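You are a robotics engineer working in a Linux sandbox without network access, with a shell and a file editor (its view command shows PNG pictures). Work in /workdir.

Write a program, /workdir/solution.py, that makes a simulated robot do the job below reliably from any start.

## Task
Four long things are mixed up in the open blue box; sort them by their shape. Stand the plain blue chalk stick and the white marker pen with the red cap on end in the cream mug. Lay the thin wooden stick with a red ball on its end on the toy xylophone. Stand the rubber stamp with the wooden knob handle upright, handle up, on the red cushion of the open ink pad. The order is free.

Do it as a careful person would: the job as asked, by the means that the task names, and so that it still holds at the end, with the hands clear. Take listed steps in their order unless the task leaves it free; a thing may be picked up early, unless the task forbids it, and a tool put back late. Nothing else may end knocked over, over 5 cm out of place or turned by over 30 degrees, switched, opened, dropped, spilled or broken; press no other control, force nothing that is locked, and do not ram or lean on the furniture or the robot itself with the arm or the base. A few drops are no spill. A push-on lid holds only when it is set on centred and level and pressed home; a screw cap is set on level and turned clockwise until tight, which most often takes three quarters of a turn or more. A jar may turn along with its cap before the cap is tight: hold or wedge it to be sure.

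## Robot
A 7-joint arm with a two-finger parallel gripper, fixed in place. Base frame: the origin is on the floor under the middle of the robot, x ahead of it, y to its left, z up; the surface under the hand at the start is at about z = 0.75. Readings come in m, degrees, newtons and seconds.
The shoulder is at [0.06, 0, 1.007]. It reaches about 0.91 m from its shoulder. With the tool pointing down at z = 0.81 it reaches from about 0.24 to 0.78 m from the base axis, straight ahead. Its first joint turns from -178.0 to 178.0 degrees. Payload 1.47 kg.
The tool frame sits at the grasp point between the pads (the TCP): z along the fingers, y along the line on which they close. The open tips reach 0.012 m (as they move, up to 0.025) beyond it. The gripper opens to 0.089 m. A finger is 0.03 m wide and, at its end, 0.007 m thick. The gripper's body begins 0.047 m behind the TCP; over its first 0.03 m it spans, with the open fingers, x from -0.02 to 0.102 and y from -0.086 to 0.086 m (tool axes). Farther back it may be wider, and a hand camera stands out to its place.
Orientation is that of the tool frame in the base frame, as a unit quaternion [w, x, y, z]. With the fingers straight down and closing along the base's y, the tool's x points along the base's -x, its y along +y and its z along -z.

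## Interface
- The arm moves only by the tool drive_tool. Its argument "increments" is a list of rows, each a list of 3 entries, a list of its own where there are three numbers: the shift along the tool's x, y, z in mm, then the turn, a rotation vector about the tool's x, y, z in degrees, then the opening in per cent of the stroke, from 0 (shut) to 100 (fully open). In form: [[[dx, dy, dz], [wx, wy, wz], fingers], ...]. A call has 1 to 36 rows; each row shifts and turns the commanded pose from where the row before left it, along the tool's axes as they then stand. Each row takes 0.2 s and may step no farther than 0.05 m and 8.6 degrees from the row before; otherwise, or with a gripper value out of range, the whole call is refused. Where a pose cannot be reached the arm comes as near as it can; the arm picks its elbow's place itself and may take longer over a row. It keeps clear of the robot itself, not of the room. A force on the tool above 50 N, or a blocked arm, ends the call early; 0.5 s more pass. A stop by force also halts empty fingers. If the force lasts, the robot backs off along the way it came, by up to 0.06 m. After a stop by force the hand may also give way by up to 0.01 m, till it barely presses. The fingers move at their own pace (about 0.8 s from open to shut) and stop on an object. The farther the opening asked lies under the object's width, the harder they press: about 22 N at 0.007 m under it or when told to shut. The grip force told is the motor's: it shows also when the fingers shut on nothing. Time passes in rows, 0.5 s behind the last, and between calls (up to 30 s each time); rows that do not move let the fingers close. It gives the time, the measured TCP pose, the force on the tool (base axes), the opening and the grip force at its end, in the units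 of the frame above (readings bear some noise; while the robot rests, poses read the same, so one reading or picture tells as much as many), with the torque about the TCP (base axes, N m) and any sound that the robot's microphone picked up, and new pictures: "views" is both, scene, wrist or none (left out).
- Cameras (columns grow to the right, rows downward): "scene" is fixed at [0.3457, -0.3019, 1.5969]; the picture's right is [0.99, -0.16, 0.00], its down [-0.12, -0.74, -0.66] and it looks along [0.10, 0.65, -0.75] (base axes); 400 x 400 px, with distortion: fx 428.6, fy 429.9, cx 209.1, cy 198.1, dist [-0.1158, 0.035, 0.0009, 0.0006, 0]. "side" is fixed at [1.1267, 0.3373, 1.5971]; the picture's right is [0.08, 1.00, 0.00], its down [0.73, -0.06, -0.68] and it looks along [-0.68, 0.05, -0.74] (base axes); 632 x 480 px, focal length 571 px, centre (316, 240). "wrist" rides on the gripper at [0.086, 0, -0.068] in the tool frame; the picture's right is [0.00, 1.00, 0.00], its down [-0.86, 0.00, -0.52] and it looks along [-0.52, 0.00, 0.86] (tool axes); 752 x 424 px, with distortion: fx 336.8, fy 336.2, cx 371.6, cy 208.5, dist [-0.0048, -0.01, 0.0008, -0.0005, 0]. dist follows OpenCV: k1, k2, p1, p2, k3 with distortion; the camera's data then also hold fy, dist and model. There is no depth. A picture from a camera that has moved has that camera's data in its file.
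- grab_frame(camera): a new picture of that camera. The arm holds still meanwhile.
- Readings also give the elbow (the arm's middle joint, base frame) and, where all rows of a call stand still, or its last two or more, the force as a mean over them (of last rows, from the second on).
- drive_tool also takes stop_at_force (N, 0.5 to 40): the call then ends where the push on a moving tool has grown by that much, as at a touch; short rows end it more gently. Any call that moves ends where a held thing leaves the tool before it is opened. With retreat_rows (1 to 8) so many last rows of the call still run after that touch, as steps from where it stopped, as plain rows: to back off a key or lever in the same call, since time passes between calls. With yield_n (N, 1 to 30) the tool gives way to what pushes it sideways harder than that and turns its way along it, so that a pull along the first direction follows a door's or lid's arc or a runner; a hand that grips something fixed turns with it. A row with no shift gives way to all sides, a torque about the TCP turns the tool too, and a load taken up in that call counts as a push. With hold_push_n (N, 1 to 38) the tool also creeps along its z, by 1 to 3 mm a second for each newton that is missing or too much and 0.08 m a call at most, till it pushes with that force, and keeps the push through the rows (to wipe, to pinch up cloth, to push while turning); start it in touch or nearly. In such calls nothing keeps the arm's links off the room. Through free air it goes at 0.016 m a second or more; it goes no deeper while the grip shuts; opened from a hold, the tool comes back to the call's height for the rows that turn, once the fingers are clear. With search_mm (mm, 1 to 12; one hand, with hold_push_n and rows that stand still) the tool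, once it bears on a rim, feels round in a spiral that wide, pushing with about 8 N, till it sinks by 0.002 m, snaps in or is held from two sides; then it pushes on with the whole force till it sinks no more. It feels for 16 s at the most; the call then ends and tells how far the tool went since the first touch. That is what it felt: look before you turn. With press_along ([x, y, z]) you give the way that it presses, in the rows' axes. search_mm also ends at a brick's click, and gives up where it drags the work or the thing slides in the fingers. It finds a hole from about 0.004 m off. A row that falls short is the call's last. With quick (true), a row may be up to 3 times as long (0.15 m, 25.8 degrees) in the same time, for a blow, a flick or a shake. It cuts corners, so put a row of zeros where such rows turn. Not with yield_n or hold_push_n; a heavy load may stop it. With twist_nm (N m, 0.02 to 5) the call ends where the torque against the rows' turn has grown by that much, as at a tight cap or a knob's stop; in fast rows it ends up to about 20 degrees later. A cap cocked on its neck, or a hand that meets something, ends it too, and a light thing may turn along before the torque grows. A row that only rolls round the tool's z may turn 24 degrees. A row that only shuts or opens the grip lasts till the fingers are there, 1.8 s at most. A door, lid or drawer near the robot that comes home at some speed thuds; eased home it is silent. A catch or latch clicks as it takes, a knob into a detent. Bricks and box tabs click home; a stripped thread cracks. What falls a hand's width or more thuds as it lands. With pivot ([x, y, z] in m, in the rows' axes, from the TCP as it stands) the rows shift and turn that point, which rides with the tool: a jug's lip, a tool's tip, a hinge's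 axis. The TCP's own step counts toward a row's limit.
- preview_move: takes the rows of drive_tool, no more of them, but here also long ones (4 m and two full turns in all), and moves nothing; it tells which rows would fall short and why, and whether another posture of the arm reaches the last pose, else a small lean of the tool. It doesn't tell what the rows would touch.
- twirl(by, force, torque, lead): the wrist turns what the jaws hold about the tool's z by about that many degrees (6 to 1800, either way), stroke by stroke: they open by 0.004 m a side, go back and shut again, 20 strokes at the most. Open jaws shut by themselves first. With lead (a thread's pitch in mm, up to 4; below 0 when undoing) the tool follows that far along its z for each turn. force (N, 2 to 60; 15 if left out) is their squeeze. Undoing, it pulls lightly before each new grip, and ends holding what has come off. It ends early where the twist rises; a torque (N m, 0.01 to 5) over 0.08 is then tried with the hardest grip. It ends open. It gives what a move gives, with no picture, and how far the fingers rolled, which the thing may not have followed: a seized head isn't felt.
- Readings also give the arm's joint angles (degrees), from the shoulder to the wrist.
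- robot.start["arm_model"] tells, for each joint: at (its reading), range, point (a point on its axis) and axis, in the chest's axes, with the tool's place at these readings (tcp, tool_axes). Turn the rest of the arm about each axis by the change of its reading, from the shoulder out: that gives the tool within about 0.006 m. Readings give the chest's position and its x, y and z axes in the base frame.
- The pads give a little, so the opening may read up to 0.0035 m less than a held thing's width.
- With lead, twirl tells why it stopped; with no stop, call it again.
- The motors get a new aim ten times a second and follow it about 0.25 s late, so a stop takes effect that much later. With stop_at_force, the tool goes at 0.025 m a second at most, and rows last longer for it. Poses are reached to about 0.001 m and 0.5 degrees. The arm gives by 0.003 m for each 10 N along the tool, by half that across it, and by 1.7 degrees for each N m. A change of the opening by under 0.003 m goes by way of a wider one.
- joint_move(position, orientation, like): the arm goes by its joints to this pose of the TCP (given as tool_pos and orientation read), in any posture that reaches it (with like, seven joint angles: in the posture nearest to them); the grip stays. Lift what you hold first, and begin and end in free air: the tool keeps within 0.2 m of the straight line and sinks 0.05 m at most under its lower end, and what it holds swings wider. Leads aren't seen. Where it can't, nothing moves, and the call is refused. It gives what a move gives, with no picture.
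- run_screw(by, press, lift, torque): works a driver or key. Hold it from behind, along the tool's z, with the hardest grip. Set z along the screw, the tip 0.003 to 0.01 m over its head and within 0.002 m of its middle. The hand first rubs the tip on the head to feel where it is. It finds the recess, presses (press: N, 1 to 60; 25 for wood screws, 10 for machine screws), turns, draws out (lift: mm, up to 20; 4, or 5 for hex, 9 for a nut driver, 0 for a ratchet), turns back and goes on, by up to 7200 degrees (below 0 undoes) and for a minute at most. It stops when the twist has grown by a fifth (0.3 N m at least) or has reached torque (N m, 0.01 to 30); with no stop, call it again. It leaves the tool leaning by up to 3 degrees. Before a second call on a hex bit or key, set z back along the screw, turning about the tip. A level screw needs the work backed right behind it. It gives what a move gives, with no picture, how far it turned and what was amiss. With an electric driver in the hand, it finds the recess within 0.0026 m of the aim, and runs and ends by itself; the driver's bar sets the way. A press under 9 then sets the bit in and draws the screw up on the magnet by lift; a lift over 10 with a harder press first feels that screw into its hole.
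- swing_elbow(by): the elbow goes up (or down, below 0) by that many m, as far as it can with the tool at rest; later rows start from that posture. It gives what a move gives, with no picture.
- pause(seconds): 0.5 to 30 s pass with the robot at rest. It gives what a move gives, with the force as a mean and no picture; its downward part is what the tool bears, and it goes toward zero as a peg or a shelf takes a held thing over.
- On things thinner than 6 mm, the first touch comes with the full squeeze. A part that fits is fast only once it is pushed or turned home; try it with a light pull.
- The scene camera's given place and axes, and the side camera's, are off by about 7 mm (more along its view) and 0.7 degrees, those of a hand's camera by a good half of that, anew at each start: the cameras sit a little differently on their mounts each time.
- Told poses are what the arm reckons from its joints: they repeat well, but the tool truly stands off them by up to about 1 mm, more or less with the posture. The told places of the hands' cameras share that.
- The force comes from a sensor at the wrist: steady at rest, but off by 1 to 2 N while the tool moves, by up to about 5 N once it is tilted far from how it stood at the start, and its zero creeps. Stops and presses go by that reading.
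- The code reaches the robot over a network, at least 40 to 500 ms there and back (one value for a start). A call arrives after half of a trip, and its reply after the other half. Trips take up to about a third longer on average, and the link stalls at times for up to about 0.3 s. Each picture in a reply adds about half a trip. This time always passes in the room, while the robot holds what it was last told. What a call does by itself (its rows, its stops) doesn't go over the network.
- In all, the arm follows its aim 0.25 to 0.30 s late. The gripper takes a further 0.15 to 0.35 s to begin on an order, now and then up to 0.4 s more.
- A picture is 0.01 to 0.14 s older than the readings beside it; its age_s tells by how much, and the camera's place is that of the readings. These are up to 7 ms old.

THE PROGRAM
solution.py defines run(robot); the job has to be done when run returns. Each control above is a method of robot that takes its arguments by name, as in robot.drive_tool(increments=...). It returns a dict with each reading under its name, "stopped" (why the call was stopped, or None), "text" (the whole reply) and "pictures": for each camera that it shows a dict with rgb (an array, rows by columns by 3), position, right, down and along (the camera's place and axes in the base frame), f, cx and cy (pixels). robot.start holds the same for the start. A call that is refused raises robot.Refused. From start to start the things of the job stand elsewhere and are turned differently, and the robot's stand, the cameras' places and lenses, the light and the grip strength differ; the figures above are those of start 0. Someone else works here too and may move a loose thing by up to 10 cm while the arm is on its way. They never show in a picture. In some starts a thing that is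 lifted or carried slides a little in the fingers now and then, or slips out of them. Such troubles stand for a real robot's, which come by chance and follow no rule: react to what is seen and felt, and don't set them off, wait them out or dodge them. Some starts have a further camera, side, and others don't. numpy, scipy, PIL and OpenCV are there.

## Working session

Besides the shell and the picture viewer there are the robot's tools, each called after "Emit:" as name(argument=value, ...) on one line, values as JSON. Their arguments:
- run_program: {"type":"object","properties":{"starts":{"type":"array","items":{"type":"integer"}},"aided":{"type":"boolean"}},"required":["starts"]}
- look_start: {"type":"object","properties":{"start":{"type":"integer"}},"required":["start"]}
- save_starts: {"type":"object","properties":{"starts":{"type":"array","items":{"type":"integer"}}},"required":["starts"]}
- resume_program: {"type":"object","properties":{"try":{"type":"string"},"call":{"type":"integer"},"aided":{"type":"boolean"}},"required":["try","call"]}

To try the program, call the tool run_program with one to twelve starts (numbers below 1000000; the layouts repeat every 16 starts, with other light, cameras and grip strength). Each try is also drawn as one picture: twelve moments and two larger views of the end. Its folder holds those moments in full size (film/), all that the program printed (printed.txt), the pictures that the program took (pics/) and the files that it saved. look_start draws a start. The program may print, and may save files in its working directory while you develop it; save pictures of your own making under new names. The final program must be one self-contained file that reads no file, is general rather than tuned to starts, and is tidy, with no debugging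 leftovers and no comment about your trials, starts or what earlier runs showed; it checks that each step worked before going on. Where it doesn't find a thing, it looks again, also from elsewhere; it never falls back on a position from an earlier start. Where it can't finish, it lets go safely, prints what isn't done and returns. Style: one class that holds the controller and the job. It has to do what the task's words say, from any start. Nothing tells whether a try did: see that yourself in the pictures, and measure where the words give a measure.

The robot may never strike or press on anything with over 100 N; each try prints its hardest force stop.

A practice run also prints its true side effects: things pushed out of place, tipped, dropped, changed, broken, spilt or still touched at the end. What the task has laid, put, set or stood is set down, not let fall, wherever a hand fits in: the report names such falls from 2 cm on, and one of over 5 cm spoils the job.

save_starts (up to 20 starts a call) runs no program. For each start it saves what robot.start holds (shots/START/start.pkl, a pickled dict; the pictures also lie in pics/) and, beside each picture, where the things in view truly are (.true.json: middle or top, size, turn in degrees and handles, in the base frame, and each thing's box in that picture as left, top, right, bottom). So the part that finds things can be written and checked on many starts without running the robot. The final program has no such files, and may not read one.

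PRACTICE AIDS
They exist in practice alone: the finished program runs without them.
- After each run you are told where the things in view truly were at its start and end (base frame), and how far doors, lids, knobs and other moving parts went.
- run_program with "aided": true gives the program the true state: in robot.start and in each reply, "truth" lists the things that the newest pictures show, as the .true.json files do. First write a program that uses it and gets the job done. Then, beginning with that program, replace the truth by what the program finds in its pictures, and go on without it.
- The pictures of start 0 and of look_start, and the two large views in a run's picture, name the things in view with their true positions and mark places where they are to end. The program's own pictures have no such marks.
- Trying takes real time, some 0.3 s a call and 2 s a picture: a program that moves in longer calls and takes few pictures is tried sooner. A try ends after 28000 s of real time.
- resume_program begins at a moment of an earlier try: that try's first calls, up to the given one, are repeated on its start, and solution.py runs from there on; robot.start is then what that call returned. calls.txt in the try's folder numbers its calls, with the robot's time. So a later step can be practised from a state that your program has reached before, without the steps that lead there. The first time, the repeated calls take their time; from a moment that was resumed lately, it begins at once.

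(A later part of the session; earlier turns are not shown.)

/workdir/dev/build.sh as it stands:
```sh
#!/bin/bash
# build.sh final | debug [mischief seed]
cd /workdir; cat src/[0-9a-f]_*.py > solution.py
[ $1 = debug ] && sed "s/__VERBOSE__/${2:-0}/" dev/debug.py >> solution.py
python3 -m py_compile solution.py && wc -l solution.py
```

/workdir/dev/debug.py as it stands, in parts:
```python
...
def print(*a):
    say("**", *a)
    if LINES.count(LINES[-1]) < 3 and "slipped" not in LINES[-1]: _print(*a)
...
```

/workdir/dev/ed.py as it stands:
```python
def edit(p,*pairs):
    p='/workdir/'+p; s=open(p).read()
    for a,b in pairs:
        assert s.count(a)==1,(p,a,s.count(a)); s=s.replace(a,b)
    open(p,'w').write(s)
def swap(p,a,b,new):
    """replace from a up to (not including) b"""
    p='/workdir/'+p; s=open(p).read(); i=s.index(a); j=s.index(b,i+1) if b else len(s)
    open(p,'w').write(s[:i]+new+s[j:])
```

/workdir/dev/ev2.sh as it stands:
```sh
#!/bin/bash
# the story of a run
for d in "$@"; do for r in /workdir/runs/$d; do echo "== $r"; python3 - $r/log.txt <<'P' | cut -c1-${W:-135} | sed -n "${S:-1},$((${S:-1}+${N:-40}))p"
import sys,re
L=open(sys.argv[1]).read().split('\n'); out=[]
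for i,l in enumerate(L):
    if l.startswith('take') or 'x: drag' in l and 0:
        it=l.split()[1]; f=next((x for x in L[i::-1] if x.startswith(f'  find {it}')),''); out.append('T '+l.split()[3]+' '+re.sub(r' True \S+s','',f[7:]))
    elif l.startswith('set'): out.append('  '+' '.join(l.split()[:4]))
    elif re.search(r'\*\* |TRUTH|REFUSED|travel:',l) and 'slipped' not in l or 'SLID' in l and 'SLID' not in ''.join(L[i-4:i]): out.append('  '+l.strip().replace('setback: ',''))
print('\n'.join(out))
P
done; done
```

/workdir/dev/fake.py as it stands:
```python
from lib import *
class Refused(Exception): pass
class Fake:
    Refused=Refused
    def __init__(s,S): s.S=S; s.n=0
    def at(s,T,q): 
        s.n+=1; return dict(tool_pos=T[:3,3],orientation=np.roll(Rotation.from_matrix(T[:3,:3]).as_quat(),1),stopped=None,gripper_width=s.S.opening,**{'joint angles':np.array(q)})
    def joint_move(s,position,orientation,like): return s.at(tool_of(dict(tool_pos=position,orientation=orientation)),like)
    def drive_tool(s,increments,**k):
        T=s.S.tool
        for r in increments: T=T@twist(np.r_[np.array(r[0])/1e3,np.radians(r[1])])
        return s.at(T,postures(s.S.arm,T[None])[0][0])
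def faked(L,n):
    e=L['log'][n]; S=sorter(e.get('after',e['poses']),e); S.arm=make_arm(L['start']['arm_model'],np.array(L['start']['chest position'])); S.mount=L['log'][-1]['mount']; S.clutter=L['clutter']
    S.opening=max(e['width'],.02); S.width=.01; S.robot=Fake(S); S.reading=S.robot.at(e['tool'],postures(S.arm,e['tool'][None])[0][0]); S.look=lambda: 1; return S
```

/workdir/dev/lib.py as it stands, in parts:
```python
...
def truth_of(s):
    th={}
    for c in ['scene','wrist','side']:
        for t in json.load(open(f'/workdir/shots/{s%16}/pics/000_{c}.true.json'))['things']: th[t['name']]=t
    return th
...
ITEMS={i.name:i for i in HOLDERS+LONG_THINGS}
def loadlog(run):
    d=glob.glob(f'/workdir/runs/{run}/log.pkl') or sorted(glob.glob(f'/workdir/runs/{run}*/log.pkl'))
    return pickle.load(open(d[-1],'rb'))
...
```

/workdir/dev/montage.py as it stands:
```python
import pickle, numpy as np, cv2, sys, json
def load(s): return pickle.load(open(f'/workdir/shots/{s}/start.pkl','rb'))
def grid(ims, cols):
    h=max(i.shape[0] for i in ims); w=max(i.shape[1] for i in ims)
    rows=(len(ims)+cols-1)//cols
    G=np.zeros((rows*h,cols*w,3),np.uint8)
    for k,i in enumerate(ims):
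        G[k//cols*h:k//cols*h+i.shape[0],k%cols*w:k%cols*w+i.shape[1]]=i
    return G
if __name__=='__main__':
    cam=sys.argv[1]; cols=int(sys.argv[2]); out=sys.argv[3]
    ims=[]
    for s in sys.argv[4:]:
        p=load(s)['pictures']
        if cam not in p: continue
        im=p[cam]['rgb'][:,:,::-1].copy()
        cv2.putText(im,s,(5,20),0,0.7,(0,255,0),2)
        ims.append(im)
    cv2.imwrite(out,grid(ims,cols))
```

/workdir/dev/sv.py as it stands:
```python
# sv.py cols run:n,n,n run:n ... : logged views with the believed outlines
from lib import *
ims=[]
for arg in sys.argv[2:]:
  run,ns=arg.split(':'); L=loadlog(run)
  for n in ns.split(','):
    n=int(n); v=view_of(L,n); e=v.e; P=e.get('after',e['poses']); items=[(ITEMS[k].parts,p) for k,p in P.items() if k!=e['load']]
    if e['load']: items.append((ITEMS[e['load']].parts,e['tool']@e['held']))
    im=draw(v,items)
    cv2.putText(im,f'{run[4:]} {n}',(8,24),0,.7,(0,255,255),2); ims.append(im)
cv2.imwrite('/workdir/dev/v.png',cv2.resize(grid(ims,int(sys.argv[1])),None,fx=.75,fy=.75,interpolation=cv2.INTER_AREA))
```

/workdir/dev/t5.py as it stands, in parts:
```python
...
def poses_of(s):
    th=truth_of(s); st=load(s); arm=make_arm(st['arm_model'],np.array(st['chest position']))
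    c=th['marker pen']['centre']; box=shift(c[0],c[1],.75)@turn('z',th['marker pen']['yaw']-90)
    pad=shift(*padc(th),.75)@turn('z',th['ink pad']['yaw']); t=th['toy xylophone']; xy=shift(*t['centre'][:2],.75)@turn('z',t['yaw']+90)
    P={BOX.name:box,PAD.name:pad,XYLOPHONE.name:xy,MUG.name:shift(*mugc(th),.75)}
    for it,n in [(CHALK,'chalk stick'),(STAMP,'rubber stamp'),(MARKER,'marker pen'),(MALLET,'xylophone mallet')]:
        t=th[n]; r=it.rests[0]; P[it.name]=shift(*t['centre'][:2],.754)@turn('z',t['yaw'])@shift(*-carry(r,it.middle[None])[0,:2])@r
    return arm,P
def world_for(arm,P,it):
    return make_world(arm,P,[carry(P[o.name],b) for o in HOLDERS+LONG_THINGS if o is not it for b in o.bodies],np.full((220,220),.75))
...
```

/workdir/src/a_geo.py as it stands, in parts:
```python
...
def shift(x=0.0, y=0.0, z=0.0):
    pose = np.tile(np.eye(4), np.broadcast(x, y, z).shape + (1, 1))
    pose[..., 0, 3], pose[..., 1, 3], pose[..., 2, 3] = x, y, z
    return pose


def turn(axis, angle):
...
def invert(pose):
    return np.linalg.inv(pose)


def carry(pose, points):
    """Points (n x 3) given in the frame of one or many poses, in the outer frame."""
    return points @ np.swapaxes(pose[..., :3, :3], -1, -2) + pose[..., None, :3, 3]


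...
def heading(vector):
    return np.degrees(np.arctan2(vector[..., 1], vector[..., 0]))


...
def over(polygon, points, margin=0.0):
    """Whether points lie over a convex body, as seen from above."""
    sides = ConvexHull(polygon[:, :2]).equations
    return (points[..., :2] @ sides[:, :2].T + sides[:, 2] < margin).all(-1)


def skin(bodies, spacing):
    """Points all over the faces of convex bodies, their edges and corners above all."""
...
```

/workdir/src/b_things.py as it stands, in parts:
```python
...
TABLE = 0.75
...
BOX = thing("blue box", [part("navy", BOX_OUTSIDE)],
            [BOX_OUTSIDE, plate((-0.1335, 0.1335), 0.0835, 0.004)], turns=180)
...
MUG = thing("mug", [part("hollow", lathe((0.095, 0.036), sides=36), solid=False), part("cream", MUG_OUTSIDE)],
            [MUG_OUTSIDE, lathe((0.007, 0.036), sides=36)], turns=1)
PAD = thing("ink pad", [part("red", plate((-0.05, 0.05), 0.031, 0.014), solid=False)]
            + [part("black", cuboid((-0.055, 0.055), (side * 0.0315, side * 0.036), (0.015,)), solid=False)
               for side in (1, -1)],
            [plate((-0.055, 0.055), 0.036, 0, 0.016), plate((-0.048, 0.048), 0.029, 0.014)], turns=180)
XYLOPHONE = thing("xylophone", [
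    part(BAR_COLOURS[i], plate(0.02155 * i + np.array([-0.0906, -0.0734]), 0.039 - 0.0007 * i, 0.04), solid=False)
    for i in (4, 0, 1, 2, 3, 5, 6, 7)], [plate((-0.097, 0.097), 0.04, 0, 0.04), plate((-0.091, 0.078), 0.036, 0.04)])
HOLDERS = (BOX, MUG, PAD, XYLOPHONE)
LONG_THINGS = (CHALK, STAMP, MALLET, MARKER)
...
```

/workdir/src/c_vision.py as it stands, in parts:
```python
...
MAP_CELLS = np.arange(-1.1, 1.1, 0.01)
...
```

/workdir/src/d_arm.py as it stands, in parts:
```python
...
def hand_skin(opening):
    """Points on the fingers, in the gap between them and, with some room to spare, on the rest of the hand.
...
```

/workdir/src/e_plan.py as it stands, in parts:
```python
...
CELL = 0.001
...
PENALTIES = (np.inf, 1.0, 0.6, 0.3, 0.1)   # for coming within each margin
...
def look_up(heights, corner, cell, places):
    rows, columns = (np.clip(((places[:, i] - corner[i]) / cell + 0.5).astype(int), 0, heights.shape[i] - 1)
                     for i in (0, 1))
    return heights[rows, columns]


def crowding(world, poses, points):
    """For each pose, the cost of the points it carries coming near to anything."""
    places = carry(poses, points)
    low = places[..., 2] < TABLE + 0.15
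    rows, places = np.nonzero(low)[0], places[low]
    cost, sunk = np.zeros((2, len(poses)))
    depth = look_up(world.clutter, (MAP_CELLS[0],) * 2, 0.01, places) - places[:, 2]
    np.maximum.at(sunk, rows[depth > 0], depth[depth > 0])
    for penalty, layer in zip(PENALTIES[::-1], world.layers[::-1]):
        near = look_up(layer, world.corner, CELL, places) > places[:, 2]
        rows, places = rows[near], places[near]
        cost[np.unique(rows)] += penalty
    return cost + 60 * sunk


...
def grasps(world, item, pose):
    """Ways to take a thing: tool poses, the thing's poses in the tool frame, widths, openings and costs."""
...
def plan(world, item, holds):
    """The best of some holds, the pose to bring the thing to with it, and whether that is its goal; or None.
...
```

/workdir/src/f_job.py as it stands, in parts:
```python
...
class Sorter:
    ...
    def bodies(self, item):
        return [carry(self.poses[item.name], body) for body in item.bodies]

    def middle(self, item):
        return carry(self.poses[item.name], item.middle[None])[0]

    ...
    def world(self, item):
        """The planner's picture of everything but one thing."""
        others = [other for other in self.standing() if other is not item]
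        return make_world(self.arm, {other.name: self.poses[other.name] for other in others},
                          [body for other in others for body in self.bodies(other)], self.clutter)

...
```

View /workdir/dev/v.png

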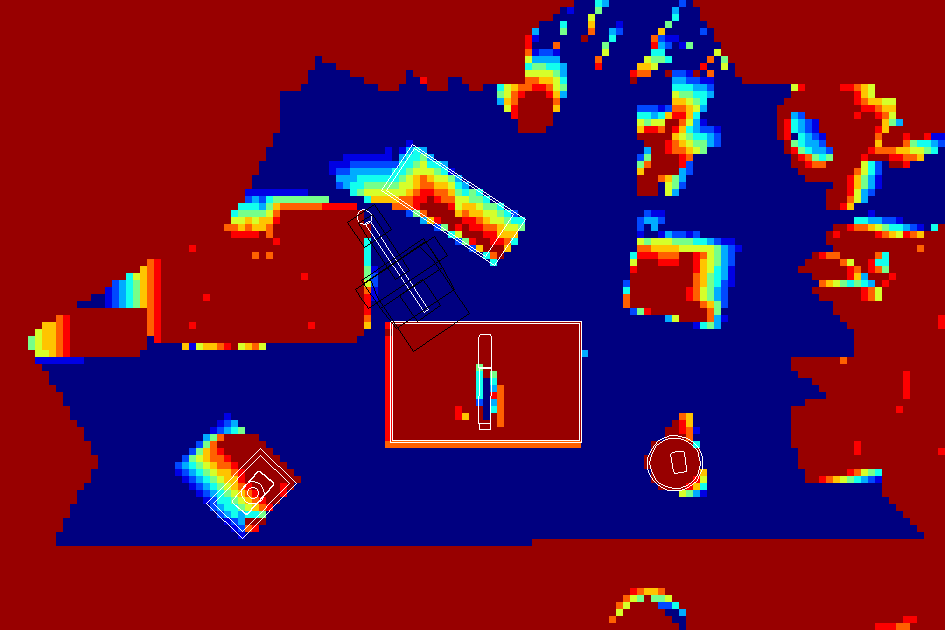

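```bash
cd /workdir/dev; cat > t17.py <<'E'
from fake import *
import lib,re
src=open('/workdir/src/e_plan.py').read()
old=lib.crowding
def new(world, poses, points):
    places = carry(poses, points)
    low = places[..., 2] < TABLE + 0.15
    rows, places = np.nonzero(low)[0], places[low]
    sunk = look_up(world.clutter, (MAP_CELLS[0],) * 2, 0.01, places) - places[:, 2]
    cost = 4 * np.sqrt(np.bincount(rows, np.maximum(sunk, 0), len(poses)))
    for penalty, layer in zip(PENALTIES[::-1], world.layers[::-1]):
        near = look_up(layer, world.corner, CELL, places) > places[:, 2]
        rows, places = rows[near], places[near]
        cost[np.unique(rows)] += penalty
    return cost
def sunk(W,T,o):
    pl=carry(T,hand_skin(round(o,3))); d=look_up(W.clutter,(MAP_CELLS[0],)*2,.01,pl)-pl[:,2]; return f'{max(d.max(),0):.3f}/{np.maximum(d,0).sum():.2f}'
for r in sys.argv[1:]:
  for d in sorted(glob.glob(f'/workdir/runs/{r}')):
    run=d.split('/')[-1]; L=loadlog(run); seen=set()
    for l in open(d+'/log.txt'):
        m=re.match(r'take (\w+) call (\d+)',l)
        if not m: continue
        it=ITEMS[m[1]]; n=max(i for i,e in enumerate(L['log']) if e['call']<=int(m[2])); S=faked(L,n); k=(m[1],tuple(S.middle(it).round(2)))
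        if k in seen: continue
        seen.add(k); W=S.world(it); out=[]
        for f in (old,new):
            lib.crowding=f; H=grasps(W,it,S.poses[it.name]); p=plan(W,it,H)
            if not p: out.append('none'); continue
            T=p[1]@invert(H.held[p[0]]); out.append(f"{'goal' if p[2] else 'stage'} {H.tools[p[0]][:3,3].round(3)} {sunk(W,H.tools[p[0]],H.openings[p[0]])} {T[:3,3].round(3)} {sunk(W,T,H.widths[p[0]]+.007)}")
        if out[0]!=out[1]: print(run[4:],m[1],out[0],'\n          ->',out[1],flush=True)
E
export OMP_NUM_THREADS=1; (python3 t17.py '020_start2*' '020_start30' > /tmp/a.txt &  python3 t17.py '020_start3[1-4]' '019_start2[12]' > /tmp/b.txt; wait); cat /tmp/a.txt /tmp/b.txt | cut -c1-150 | head -60
```

```text
start27 mallet goal [0.515 0.358 0.788] 0.000/0.00 [0.719 0.295 0.823] 0.008/0.03 
          -> goal [0.521 0.355 0.788] 0.000/0.00 [0.739 0.255 0.824] 0.000/0.00
start29 mallet goal [0.619 0.381 0.78 ] 0.040/1.67 [0.703 0.299 0.82 ] 0.000/0.00 
          -> goal [0.6   0.368 0.779] 0.036/1.02 [0.69  0.279 0.819] 0.000/0.00
start21 stamp goal [0.327 0.511 0.78 ] 0.017/0.13 [0.369 0.649 0.825] 0.053/1.87 
          -> stage [0.319 0.514 0.78 ] 0.024/0.19 [0.465 0.199 0.823] 0.000/0.00
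start22 marker stage [ 0.412 -0.356  0.781] 0.000/0.00 [ 0.45  -0.41   0.781] 0.000/0.00 
          -> stage [ 0.412 -0.356  0.781] 0.000/0.00 [ 0.389 -0.091  0.777] 0.000/0.00
start22 stamp stage [ 0.453 -0.374  0.794] 0.000/0.00 [ 0.379 -0.101  0.79 ] 0.000/0.00 
          -> stage [ 0.453 -0.377  0.795] 0.000/0.00 [ 0.343 -0.137  0.791] 0.000/0.00
start22 stamp goal [ 0.451 -0.423  0.783] 0.000/0.00 [0.386 0.136 0.826] 0.089/16.17 
          -> stage [ 0.451 -0.419  0.783] 0.000/0.00 [ 0.349 -0.131  0.816] 0.000/0.00
start22 marker goal [ 0.451 -0.406  0.785] 0.000/0.00 [ 0.313 -0.626  0.881] 0.027/1.16 
          -> goal [ 0.451 -0.407  0.785] 0.000/0.00 [ 0.313 -0.626  0.883] 0.012/0.15
```

```bash
cd /workdir/dev; python3 - <<'E'
from ed import *
edit('src/e_plan.py',('''    cost, sunk = np.zeros((2, len(poses)))
    depth = look_up(world.clutter, (MAP_CELLS[0],) * 2, 0.01, places) - places[:, 2]
    np.maximum.at(sunk, rows[depth > 0], depth[depth > 0])
''','''    sunk = look_up(world.clutter, (MAP_CELLS[0],) * 2, 0.01, places) - places[:, 2]
    cost = 4 * np.sqrt(np.bincount(rows, np.maximum(sunk, 0), len(poses)))   # unknown things may be lower
'''),('    return cost + 60 * sunk\n','    return cost\n'))
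E
cd ..; grep -n -A6 "take stamp call 59" runs/020_start31/log.txt | cut -c1-150; grep -A14 "set marker call 179" runs/020_start31/log.txt | cut -c1-330;  grep -A8 "take marker call 127" runs/020_start32/log.txt | cut -c1-170; cd dev; python3 sv.py 2 020_start31:23,24,72,73 020_start32:50,51
```

```text
32:take stamp call 59 t=129
33-  confirm stamp v25 True 0.71/1.00 moved 1.6mm 0.0deg err [ 1.3  0.7 -0. ] tilt 0
34-  confirm stamp v26 False 0.43/1.00 moved 0.0mm 0.0deg err [ 1.3  0.7 -0. ] tilt 0
35-** setback: the stamp has moved
36-  find blue box v[27, 28] True 0.1s 0.74/0.88 [0.451 0.298 0.798] up 1.00 err [ 0.6 -2.4  0.5] tilt 0
37-  find marker v[27, 28] True 0.3s 0.92/1.00 [0.45  0.3   0.763] up -0.00 err [ 0.3  0.2 -0. ] tilt 0
38-  find stamp v[27, 28] True 0.4s 0.94/1.00 [0.42  0.215 0.793] up 1.00 err [ 0.  -0.1 -0. ] tilt 0
set marker call 179 t=383 lean 32 w=0.0201 grip=28.5
   [call 189] REFUSED it found no way there; nothing moved {'position': [0.273783613552791, -0.1272679644262045, 0.9665113135161096], 'orientation': [-0.13667417844614324, 0.7776591943614163, 0.45569360286102756, 0.41098623660989053], 'like': [-66.42831125342661, -31.49516542842173, -5.211895161004236, 154.74114257747, 40.446562
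   [call 190] REFUSED it found no way there; nothing moved {'position': [0.2995253681373167, -0.08692484017228748, 0.9868817326922954], 'orientation': [-0.1465266028703195, 0.6112139120490819, 0.6663735942557442, 0.40111562079732266], 'like': [-53.47816665645193, -27.235901285601244, -4.196194686144565, 147.6591980270848, 37.854
  find chalk v[69, 70] True 0.1s 0.86/0.99 [0.254 0.011 0.805] up 1.00 err [-0.5 -1.  -0. ] tilt 0
  find mug v[69, 70] True 0.2s 0.75/0.62 [0.251 0.005 0.797] up 1.00 err [-0.6 -0.8]
  hold marker v71 moved 0.0mm 0.0deg w=0.0201 err [-0.7 -0.4  0.2] tilt 90
  confirm mug v71 True 0.00/0.00 moved 0.0mm 0.0deg err [-0.6 -0.8]
  hold marker v72 moved 0.0mm 0.0deg w=0.0201 err [-0.2  0.3  0.2] tilt 90
  confirm mug v72 True 0.60/0.21 moved 0.0mm 0.0deg err [-0.6 -0.8]
   [call 198 t=421.7] stopped: stopped in row 30: the force on the tool changed b F=[0.3, -1.2, 1.5] w=0.0201 z=0.8813
  hold marker v73 moved 8.4mm 9.2deg w=0.0201 err [-6.4  4.8  1.9] tilt 90
  SLID marker v73 base [ 6.4 -4.8 -1.9] tool [ 5.7 -2.3 -5.5] tilt 90 up 0.99
  find mug v[74, 75] True 0.1s 0.69/0.52 [0.252 0.005 0.798] up 1.00 err [-0.2 -0.6]
  find chalk v[74, 75] True 0.3s 0.84/0.53 [0.255 0.012 0.805] up 1.00 err [-0.1 -0.   0. ] tilt 0
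  find marker v[74, 75] True 0.3s 0.96/1.00 [ 0.248 -0.016  0.825] up 1.00 err [-0.9 -0.4  0.5] tilt 90
take marker call 127 t=259
  confirm marker v52 True 0.75/1.00 moved 0.9mm 0.0deg err [ 1.4  0.9 -0. ] tilt 0
  confirm marker v53 True 0.50/1.00 moved 0.1mm 0.0deg err [ 1.5  1.  -0. ] tilt 0
   [call 133 t=275.5] stopped: stopped in row 9: the force on the tool changed by F=[0.0, 0.2, 1.4] w=0.0416 z=0.7966
** setback: a move has ended early: stopped in row 9: the force on the tool changed by as much as was asked; the commanded pose now lies on the row's line, as far along a
  TRUTH marker pen moved [ 14. -27.   0.] between v53 and v54
  find blue box v[54, 55] True 0.1s 0.86/1.00 [0.45  0.349 0.798] up 1.00 err [ 0.1 -0.7  0.5] tilt 0
  find marker v[54, 55] True 0.6s 0.88/1.00 [0.464 0.324 0.763] up -0.00 err [ 0.3  1.3 -0. ] tilt 0
  find chalk v[56, 57] True 0.2s 0.88/1.00 [0.276 0.176 0.805] up 1.00 err [-0.5 -0.   0. ] tilt 0
```

View /workdir/dev/v.png

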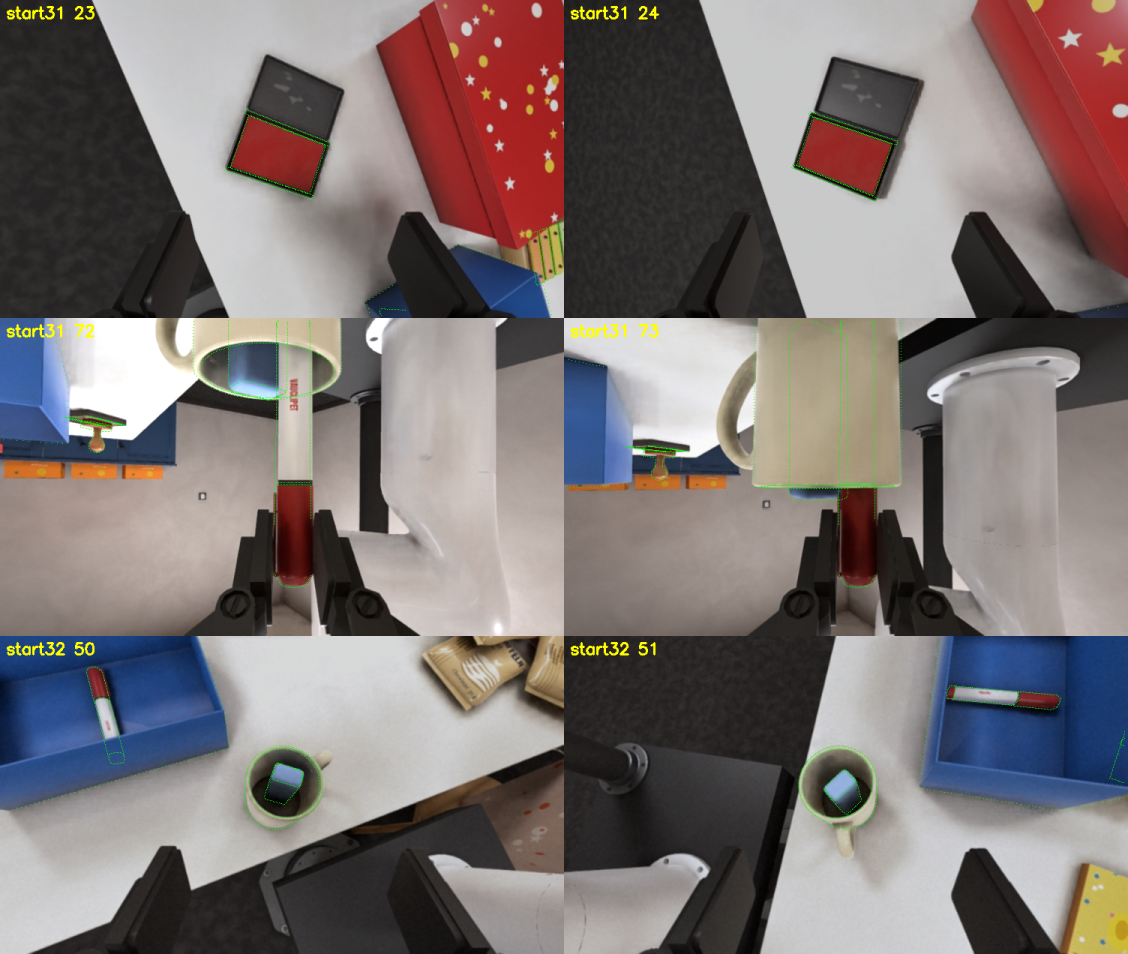

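```bash
cd /workdir; N=70 W=125 dev/ev2.sh '019_start22'; ls runs/019_start22 | head; grep -il "dropped" runs/019_start22/*.txt runs/019_start22/*.json 2>/dev/null
```

```text
== /workdir/runs/019_start22
T 26 chalk v[9, 10] 0.80/1.00 [ 0.485 -0.475  0.802] up 1.00 err [ 0.   0.1 -0. ] tilt 0
  ** x: DROP chalk kind 0 call 35
T 46 chalk v[16, 17] 0.76/1.00 [ 0.485 -0.474  0.802] up 1.00 err [-0.2 -0.   0. ] tilt 0
  set chalk call 55
T 79 stamp v[28, 29] 0.81/1.00 [ 0.42  -0.485  0.793] up 1.00 err [ 0.   0.3 -0. ] tilt 0
  ** x: DROP stamp kind 1 call 89
  TRUTH marker pen moved [ 2. 34. -1.] between v34 and v35
T 105 stamp v[37, 38] 0.59/0.97 [ 0.385 -0.494  0.777] up -0.31 err [-0.9  3.2  1.1] tilt 108
  ** x: no plan
T 113 mallet v[41, 42] 0.92/1.00 [ 0.45  -0.324  0.761] up 0.04 err [-1.1  0.3 -0. ] tilt 0
  ** x: DROP mallet kind 1 call 123
T 134 mallet v[48, 49] 0.92/0.99 [ 0.491 -0.425  0.772] up -0.09 err [2.4 1.8 3.8] tilt 75
  ** x: no plan
T 142 marker v[52, 53] 0.83/0.97 [ 0.452 -0.365  0.763] up 0.00 err [-0.1 -0.9  1. ] tilt 145
  TRUTH xylophone mallet moved [-26.  -4. -11.] between v57 and v58
  ** x: DROP marker kind 1 call 152
T 163 marker v[59, 60] 0.82/0.94 [ 0.411 -0.362  0.763] up 0.00 err [-1.1 -0.5  0. ] tilt 144
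  ** x: no plan
T 176 stamp v[65, 66] 0.58/0.97 [ 0.385 -0.494  0.777] up -0.31 err [-0.5  3.4  1.1] tilt 108
  ** x: no plan
  ** x: drag stamp call 176
  ** x: stroke [47. 30.] from [ 0.393 -0.494  0.836] tip-thing [-33.   4.  28.] z [-0.14  0.02 -0.99] x [ 0.98 -0.15 -0.14]
  TRUTH rubber stamp moved [31. 29.  0.] between v69 and v70
T 193 stamp v[70, 71] 0.75/1.00 [ 0.417 -0.465  0.777] up -0.31 err [0.2 3.1 1.1] tilt 108
  ** x: no plan
  ** x: drag stamp call 193
  ** x: stroke [41. 67.] from [ 0.417 -0.465  0.836] tip-thing [-33.  -0.  28.] z [-0. -0. -1.] x [ 0.8 -0.6  0. ]
  TRUTH rubber stamp moved [39. 65.  0.] between v74 and v75
  TRUTH marker pen moved [24. 35. -1.] between v74 and v75
  TRUTH xylophone mallet moved [36. 13.  1.] between v74 and v75
T 216 stamp v[77, 78] 0.76/1.00 [ 0.456 -0.401  0.777] up -0.31 err [-0.2  1.9  1.1] tilt 108
  set stamp call 225
T 245 stamp v[87, 88] 0.78/1.00 [ 0.451 -0.449  0.777] up -0.31 err [-0.1 -2.2  1.1] tilt 108
  set stamp call 255
T 285 mallet v[102, 103] 0.96/1.00 [ 0.502 -0.417  0.761] up 0.04 err [2.7 0.9 3. ] tilt 75
  ** x: no plan
  ** x: drag mallet call 285
  ** x: stroke [-40.   0.] from [ 0.506 -0.442  0.791] tip-thing [ -4.   8. 110.] z [ 0.14 -0.   -0.99] x [ 0.99 -0.01  0.14]
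  TRUTH marker pen moved [-11.   2.   0.] between v106 and v107
  TRUTH xylophone mallet moved [-17.   1.  -1.] between v106 and v107
T 301 mallet v[107, 108] 0.96/1.00 [ 0.479 -0.416  0.761] up 0.04 err [-3.5  0.9  4. ] tilt 105
  SLID mallet v116 base [ 5.1 -1.  -6. ] tool [-3.1  3.8  6.2] tilt 116 up 0.03
  set mallet call 316
T 339 marker v[122, 123] 0.75/0.98 [ 0.425 -0.326  0.763] up 0.00 err [-0.8 -1.1  1. ] tilt 145
  set marker call 348
T 366 marker v[132, 133] 0.87/1.00 [ 0.45  -0.349  0.763] up 0.00 err [-0.6  0.4  1. ] tilt 145
  set marker call 375
  ** all four things are in their places
  ** end t 871.1 calls 419 pics 155 cpu 84
calls.txt
film
film.png
log.pkl
log.txt
pics
printed.txt
solution.py
```

```bash
cd /workdir; grep -A12 -E "^set (stamp|mallet) call" runs/019_start22/log.txt | grep -E "^set|stopped|hold|SLID" | cut -c1-170; cd dev; python3 - <<'E'
from lib import *
L=loadlog('019_start22')
for i,e in enumerate(L['log']):
    for t in e['truth']:
        if (t['name']=='rubber stamp' and 80<=i<=101) or (t['name']=='xylophone mallet' and 113<=i<=121): print(i,e['call'],e['load'],t['name'],t.get('centre'),t.get('tilt'),e['tool'][:3,3].round(3), e['width'])
E
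```

```text
set stamp call 225 t=460 lean 16 w=0.0299 grip=28.3
  hold stamp v84 moved 0.0mm 0.0deg w=0.0299 err [-0.8 -2.8  0.3] tilt 109
  hold stamp v85 moved 0.0mm 0.0deg w=0.0299 err [-0.5 -2.   0.3] tilt 109
   [call 232 t=480.9] stopped: stopped in row 30: the force on the tool changed b F=[0.7, 0.1, 0.8] w=0.0299 z=0.7941
  hold stamp v86 moved 0.0mm 0.0deg w=0.0299 err [-0.7 -2.5  0.9] tilt 109
set stamp call 255 t=530 lean 48 w=0.0313 grip=27.5
  hold stamp v97 moved 0.0mm 0.0deg w=0.0307 err [ 0.9  0.9 -1.2] tilt 1
  hold stamp v98 moved 0.0mm 0.0deg w=0.0307 err [ 0.6  0.9 -1. ] tilt 1
   [call 269 t=562.1] stopped: stopped in row 28: the force on the tool changed b F=[0.4, -0.3, -0.5] w=0.0307 z=0.8196
  hold stamp v99 moved 0.0mm 0.0deg w=0.0307 err [ 0.   0.4 -1.3] tilt 0
set mallet call 316 t=666 lean 27 w=0.0081 grip=27.9
  hold mallet v117 moved 0.0mm 0.0deg w=0.0081 err [ 4.4 -0.9  6.9] tilt 128
  SLID mallet v117 base [-4.4  0.9 -6.9] tool [-3.3  4.4  6.1] tilt 128 up 0.04
  hold mallet v118 moved 0.0mm 0.0deg w=0.0081 err [ 4.7 -0.5  6.4] tilt 128
  SLID mallet v118 base [-4.7  0.5 -6.4] tool [-2.7  4.7  5.8] tilt 128 up 0.03
   [call 323 t=685.7] stopped: stopped in row 27: the force on the tool changed b F=[0.1, 0.1, 0.5] w=0.0081 z=0.8258
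  hold mallet v119 moved 0.0mm 0.0deg w=0.0081 err [ 5.1 -0.6  6.1] tilt 128
  SLID mallet v119 base [-5.1  0.6 -6.1] tool [-2.5  5.1  5.5] tilt 128 up 0.04
80 216 None rubber stamp [0.456, -0.403, 0.776] 108 [0.388 0.044 0.949] 0.0887
81 219 None rubber stamp [0.456, -0.403, 0.776] 108 [ 0.454 -0.374  0.9  ] 0.0557
82 221 None rubber stamp [0.456, -0.403, 0.776] 108 [ 0.452 -0.373  0.835] 0.0557
83 225 stamp rubber stamp [0.456, -0.404, 0.906] 109 [ 0.453 -0.374  0.923] 0.0299
84 228 stamp rubber stamp [0.451, -0.446, 0.906] 109 [ 0.45  -0.476  0.924] 0.0299
85 230 stamp rubber stamp [0.451, -0.447, 0.836] 109 [ 0.45  -0.476  0.854] 0.0299
86 233 stamp rubber stamp [0.451, -0.447, 0.776] 109 [ 0.45  -0.477  0.794] 0.0299
87 238 None rubber stamp [0.451, -0.447, 0.776] 108 [ 0.44  -0.381  0.975] 0.0884
88 240 None rubber stamp [0.451, -0.447, 0.776] 108 [ 0.388 -0.456  0.977] 0.0884
89 243 None rubber stamp [0.451, -0.447, 0.776] 108 [0.311 0.206 0.941] 0.0884
90 245 None rubber stamp [0.451, -0.447, 0.776] 108 [0.387 0.044 0.95 ] 0.0884
91 249 None rubber stamp [0.451, -0.447, 0.776] 108 [ 0.451 -0.428  0.901] 0.0444
92 251 None rubber stamp [0.451, -0.447, 0.776] 108 [ 0.452 -0.428  0.823] 0.0444
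93 255 stamp rubber stamp [0.451, -0.448, 0.904] 108 [ 0.451 -0.429  0.912] 0.0313
94 259 stamp rubber stamp [0.375, 0.126, 0.931] 1 [0.385 0.134 0.947] 0.0307
95 261 stamp rubber stamp [0.367, 0.219, 0.943] 104 [0.35  0.228 0.952] 0.0307
96 263 stamp rubber stamp [0.346, 0.084, 0.956] 85 [0.337 0.097 0.97 ] 0.0307
97 265 stamp rubber stamp [0.374, 0.127, 0.93] 1 [0.385 0.135 0.947] 0.0307
98 267 stamp rubber stamp [0.374, 0.125, 0.864] 1 [0.385 0.133 0.881] 0.0307
99 270 stamp rubber stamp [0.374, 0.127, 0.803] 0 [0.384 0.134 0.82 ] 0.0307
100 275 None rubber stamp [0.374, 0.127, 0.803] 0 [0.328 0.198 0.994] 0.0887
101 277 None rubber stamp [0.374, 0.127, 0.803] 0 [0.397 0.021 0.982] 0.0887
113 308 None xylophone mallet [0.482, -0.417, 0.761] 105 [ 0.417 -0.427  0.961] 0.0197
114 310 None xylophone mallet [0.482, -0.417, 0.761] 105 [ 0.472 -0.443  0.902] 0.0197
115 312 None xylophone mallet [0.482, -0.417, 0.761] 105 [ 0.473 -0.443  0.828] 0.0197
116 316 mallet xylophone mallet [0.485, -0.418, 0.888] 116 [ 0.474 -0.444  0.916] 0.0081
117 319 mallet xylophone mallet [0.697, -0.365, 0.887] 128 [ 0.701 -0.338  0.917] 0.0081
118 321 mallet xylophone mallet [0.697, -0.365, 0.855] 128 [ 0.701 -0.338  0.884] 0.0081
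119 324 mallet xylophone mallet [0.696, -0.365, 0.797] 128 [ 0.7   -0.338  0.826] 0.0081
120 329 None xylophone mallet [0.695, -0.365, 0.796] 137 [ 0.698 -0.3    0.996] 0.0887
121 331 None xylophone mallet [0.695, -0.365, 0.796] 137 [ 0.645 -0.393  0.997] 0.0887
```

```bash
cd /workdir/dev; cat t5.py | head -30; python3 - <<'E'
from lib import *
for s in range(16):
    th=truth_of(s)
    def g(n,f=None):
        if n not in th: return '?'
        t=th[n]; c=f(th) if f else np.array(t['centre'][:2]); return f"{c[0]:.2f},{c[1]:+.2f} r{np.hypot(*c):.2f} y{t['yaw']:4.0f}"
    print(s,'box',g('marker pen'),'| mug',g('mug',mugc),'| pad',g('ink pad',padc),'| xyl',g('toy xylophone'))
E
```

```text
from lib import *
def poses_of(s):
    th=truth_of(s); st=load(s); arm=make_arm(st['arm_model'],np.array(st['chest position']))
    c=th['marker pen']['centre']; box=shift(c[0],c[1],.75)@turn('z',th['marker pen']['yaw']-90)
    pad=shift(*padc(th),.75)@turn('z',th['ink pad']['yaw']); t=th['toy xylophone']; xy=shift(*t['centre'][:2],.75)@turn('z',t['yaw']+90)
    P={BOX.name:box,PAD.name:pad,XYLOPHONE.name:xy,MUG.name:shift(*mugc(th),.75)}
    for it,n in [(CHALK,'chalk stick'),(STAMP,'rubber stamp'),(MARKER,'marker pen'),(MALLET,'xylophone mallet')]:
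        t=th[n]; r=it.rests[0]; P[it.name]=shift(*t['centre'][:2],.754)@turn('z',t['yaw'])@shift(*-carry(r,it.middle[None])[0,:2])@r
    return arm,P
def world_for(arm,P,it):
    return make_world(arm,P,[carry(P[o.name],b) for o in HOLDERS+LONG_THINGS if o is not it for b in o.bodies],np.full((220,220),.75))
def desc(w,T):
    q,c=postures(w.arm,T[None]); return f'lean {np.degrees(np.arccos(-T[2,2])):.0f} up {T[2,0]:+.1f} q {q[0].round().astype(int)} {c[0]:.1f}'
if __name__=='__main__':
  for s in map(int,sys.argv[1:]):
    arm,P=poses_of(s)
    for it in LONG_THINGS:
      for k in range(3):
        t0=time.time(); w=world_for(arm,P,it); H=grasps(w,it,P[it.name]); t1=time.time()
        try: i,T,final=plan(w,it,H)
        except TypeError as e: print(s,it.name,'NO PLAN'); break
        print(s,it.name,f'{H.costs[i]:.1f} op {H.openings[i]:.3f} at {invert(H.held[i])[2,3]:.3f}',desc(w,H.tools[i]),'->',desc(w,T@invert(H.held[i])),f'{t1-t0:.1f}+{time.time()-t1:.1f}s')
        P[it.name]=T
        if final: break
0 box 0.45,+0.35 r0.57 y   0 | mug 0.27,+0.18 r0.33 y -74 | pad 0.34,+0.74 r0.81 y-135 | xyl 0.65,+0.26 r0.70 y-105
1 box 0.50,+0.30 r0.58 y   0 | mug 0.31,+0.22 r0.38 y -40 | pad 0.37,+0.70 r0.79 y -81 | xyl 0.74,+0.32 r0.81 y  84
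2 box 0.45,+0.25 r0.51 y   0 | mug 0.45,-0.09 r0.45 y -78 | pad 0.35,+0.53 r0.64 y-148 | xyl 0.68,+0.20 r0.71 y  94
3 box 0.57,-0.14 r0.58 y -45 | mug 0.32,-0.10 r0.33 y -56 | pad 0.82,+0.33 r0.89 y-175 | xyl 0.68,-0.29 r0.74 y 115
4 box 0.50,+0.30 r0.58 y   0 | mug 0.35,-0.07 r0.36 y 176 | pad 0.35,+0.68 r0.76 y  77 | xyl 0.67,+0.23 r0.71 y 170
5 box 0.45,+0.25 r0.51 y   0 | mug 0.39,-0.08 r0.40 y-104 | pad 0.36,+0.66 r0.76 y-166 | xyl 0.71,+0.19 r0.73 y  87
6 box 0.45,-0.40 r0.60 y   0 | mug 0.34,-0.61 r0.70 y -75 | pad 0.38,+0.13 r0.40 y-144 | xyl 0.70,-0.37 r0.79 y 175
7 box 0.50,+0.30 r0.58 y   0 | mug 0.30,-0.05 r0.30 y -37 | pad 0.33,+0.39 r0.51 y  10 | xyl 0.73,+0.33 r0.81 y 174
8 box 0.45,+0.30 r0.54 y   0 | mug 0.23,+0.08 r0.25 y  73 | pad 0.38,+0.61 r0.72 y-112 | xyl 0.64,+0.32 r0.72 y   0
9 box 0.50,+0.30 r0.58 y   0 | mug 0.40,+0.06 r0.41 y -83 | pad 0.41,+0.63 r0.75 y-108 | xyl 0.75,+0.26 r0.79 y-111
10 box 0.45,+0.30 r0.54 y   0 | mug 0.29,+0.09 r0.30 y 165 | pad 0.40,+0.73 r0.83 y  41 | xyl 0.70,+0.23 r0.73 y 127
11 box 0.50,+0.30 r0.58 y   0 | mug 0.32,-0.08 r0.33 y -28 | pad 0.28,+0.73 r0.78 y -91 | xyl 0.73,+0.28 r0.79 y-161
12 box 0.45,+0.30 r0.54 y   0 | mug 0.33,+0.08 r0.34 y-158 | pad 0.27,+0.53 r0.60 y-105 | xyl 0.72,+0.26 r0.77 y -92
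13 box 0.45,+0.25 r0.51 y   0 | mug 0.33,-0.02 r0.33 y -16 | pad 0.29,+0.58 r0.65 y -45 | xyl 0.70,+0.29 r0.76 y 146
14 box 0.45,+0.35 r0.57 y   0 | mug 0.39,+0.10 r0.40 y -78 | pad 0.33,+0.80 r0.87 y  70 | xyl 0.70,+0.31 r0.77 y 152
15 box 0.45,+0.30 r0.54 y   0 | mug 0.25,+0.01 r0.25 y  55 | pad 0.32,+0.67 r0.74 y -41 | xyl 0.70,+0.37 r0.79 y-100
```

```bash
cd /workdir/dev; cat > t18.py <<'E'
from t5 import *
arm,P0=poses_of(0); rng=np.random.default_rng(int(sys.argv[1]))
def at(r,b,y): return turn('z',b)@shift(r,0,.75)@turn('z',y-b)
for n in range(40):
    while True:
        box=at(rng.uniform(.5,.62),rng.uniform(-45,42),-90+rng.choice([0,0,0,-45,45,90,180,-20,20]))
        P={k:box@invert(P0[BOX.name])@v for k,v in P0.items()}; ok=True
        for it,lo,hi in((MUG,.24,.75),(PAD,.33,.9),(XYLOPHONE,.45,.84)):
            for _ in range(300):
                T=at(rng.uniform(lo,hi),rng.uniform(-70,72),rng.uniform(0,360)); pts=carry(T,skin(it.bodies,.01))
                if np.linalg.norm(T[:2,3]-box[:2,3])<.55 and T[0,3]>.22 and not any(over(carry(P[o.name],o.bodies[0]),pts,.035).any() for o in HOLDERS[:HOLDERS.index(it) if 0 else [h.name for h in HOLDERS].index(it.name)]): break
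            P[it.name]=T
        break
    out=[]; t0=time.time()
    for it in LONG_THINGS:
      for k in range(4):
        w=world_for(arm,P,it); H=grasps(w,it,P[it.name]); r=plan(w,it,H)
        if not r: out.append(it.name+':NOPLAN'); break
        P[it.name]=r[1]
        if r[2]: out.append(f'{it.name[:3]}{k}'); break
      else: out.append(it.name+':LOOP')
    f=lambda k: f'{P[k][0,3]:.2f},{P[k][1,3]:.2f},y{heading(P[k][:3,0]):.0f}'
    print(' '.join(out),f'{time.time()-t0:.0f}s','box',f(BOX.name),'mug',f('mug'),'pad',f('ink pad'),'xyl',f('xylophone'),flush=True)
E
export OMP_NUM_THREADS=1; (timeout 560 python3 t18.py 1 > /tmp/a.txt 2>&1 & timeout 560 python3 t18.py 2 > /tmp/b.txt 2>&1; wait); cat /tmp/a.txt /tmp/b.txt | awk '{print $1,$2,$3,$4}' | sort | uniq -c | sort -rn; cat /tmp/a.txt /tmp/b.txt | grep -E "NOPLAN|LOOP|Error" | head -20
```

```text
     22    
      4 - use 'QJ' to
      2 ~~~~~~~~~~^^^^^^   
      2 ~~~~^^^^^^^^^^^^^^^   
      2 with a neighboring facet.
      2 to the center point
      2 they maximize the determinant
      2 scipy.spatial._qhull.QhullError: QH6154 Qhull precision
      2 run-id 529092793 incidence Qtriangulate
      2 pick the coordinate with
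      2 may determine an initial
      2 into a coordinate plane,
      2 for triangle in body[ConvexHull(body).simplices]:
      2 facet p9 p27 p18
      2 facet p9 p27 p0
      2 facet p9 p0 p18
      2 facet p27 p0 p18
      2 correct topology.  
      2 computing distances is 5e-17.
      2 computation has overflowed. 
      2 center point -1.735e-18 1.102e-18
      2 are first selected from
      2 _near-inside 1.7e-15 Visible-distance 1e-16
      2 _max-width 0.072 Error-roundoff 5e-17
      2 Width-outside 2e-16 _wide-facet 6e-16
      2 While executing: | qhull
      2 Traceback (most recent call
      2 These points either have
      2 The min and max
      2 The input to qhull
      2 The center point is
      2 T=at(rng.uniform(lo,hi),rng.uniform(-70,72),rng.uniform(0,360)); pts=carry(T,skin(it.bodies,.01))  
      2 Qhull could not construct
      2 Options selected for Qhull
      2 If the input should
      2 If the input is
      2 File "scipy/spatial/_qhull.pyx", line 356,
      2 File "scipy/spatial/_qhull.pyx", line 2492,
      2 File "/workdir/src/a_geo.py", line 108,
      2 File "/workdir/dev/t18.py", line 10,
      2 2: 0.007 0.007 difference=
      2 1: -0.036 0.036 difference=
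      2 0: -0.036 0.036 difference=
      2 - use 'Qs' to
      2 - use 'Qbk:0Bk:0' to
      2 - use 'QbB' to
      2 - use 'QR0' to
      2 - use 'En' to
      2 - trace execution with
      2 - p9(v4): 2.2e-18 0.036
      2 - p27(v3): -6.6e-18 -0.036
      2 - p18(v1): -0.036 4.4e-18
      2 - p0(v2): 0.036 0
      2 - determine the flat
      2 - add one or
scipy.spatial._qhull.QhullError: QH6154 Qhull precision error: Initial simplex is flat (facet 1 is coplanar with the interior point)
  _max-width 0.072  Error-roundoff 5e-17  _one-merge 3.5e-16
scipy.spatial._qhull.QhullError: QH6154 Qhull precision error: Initial simplex is flat (facet 1 is coplanar with the interior point)
  _max-width 0.072  Error-roundoff 5e-17  _one-merge 3.5e-16
```

```bash
cd /workdir/dev; sed -i 's/skin(it.bodies,.01)/skin(it.bodies[:1],.01)/' t18.py; export OMP_NUM_THREADS=1; (timeout 560 python3 t18.py 1 > /tmp/a.txt 2>&1 & timeout 560 python3 t18.py 2 > /tmp/b.txt 2>&1; wait); cat /tmp/a.txt /tmp/b.txt | awk '{print $1,$2,$3,$4}' | sort | uniq -c | sort -rn | head -20; cat /tmp/a.txt /tmp/b.txt | grep -E "NOPLAN|LOOP|Error" | head -20
```

```text
     78 cha0 sta0 mal0 mar1
      2 cha0 sta1 mal0 mar1
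```

```bash
cd /workdir; dev/build.sh debug 0
```

```text
1620 solution.py
```

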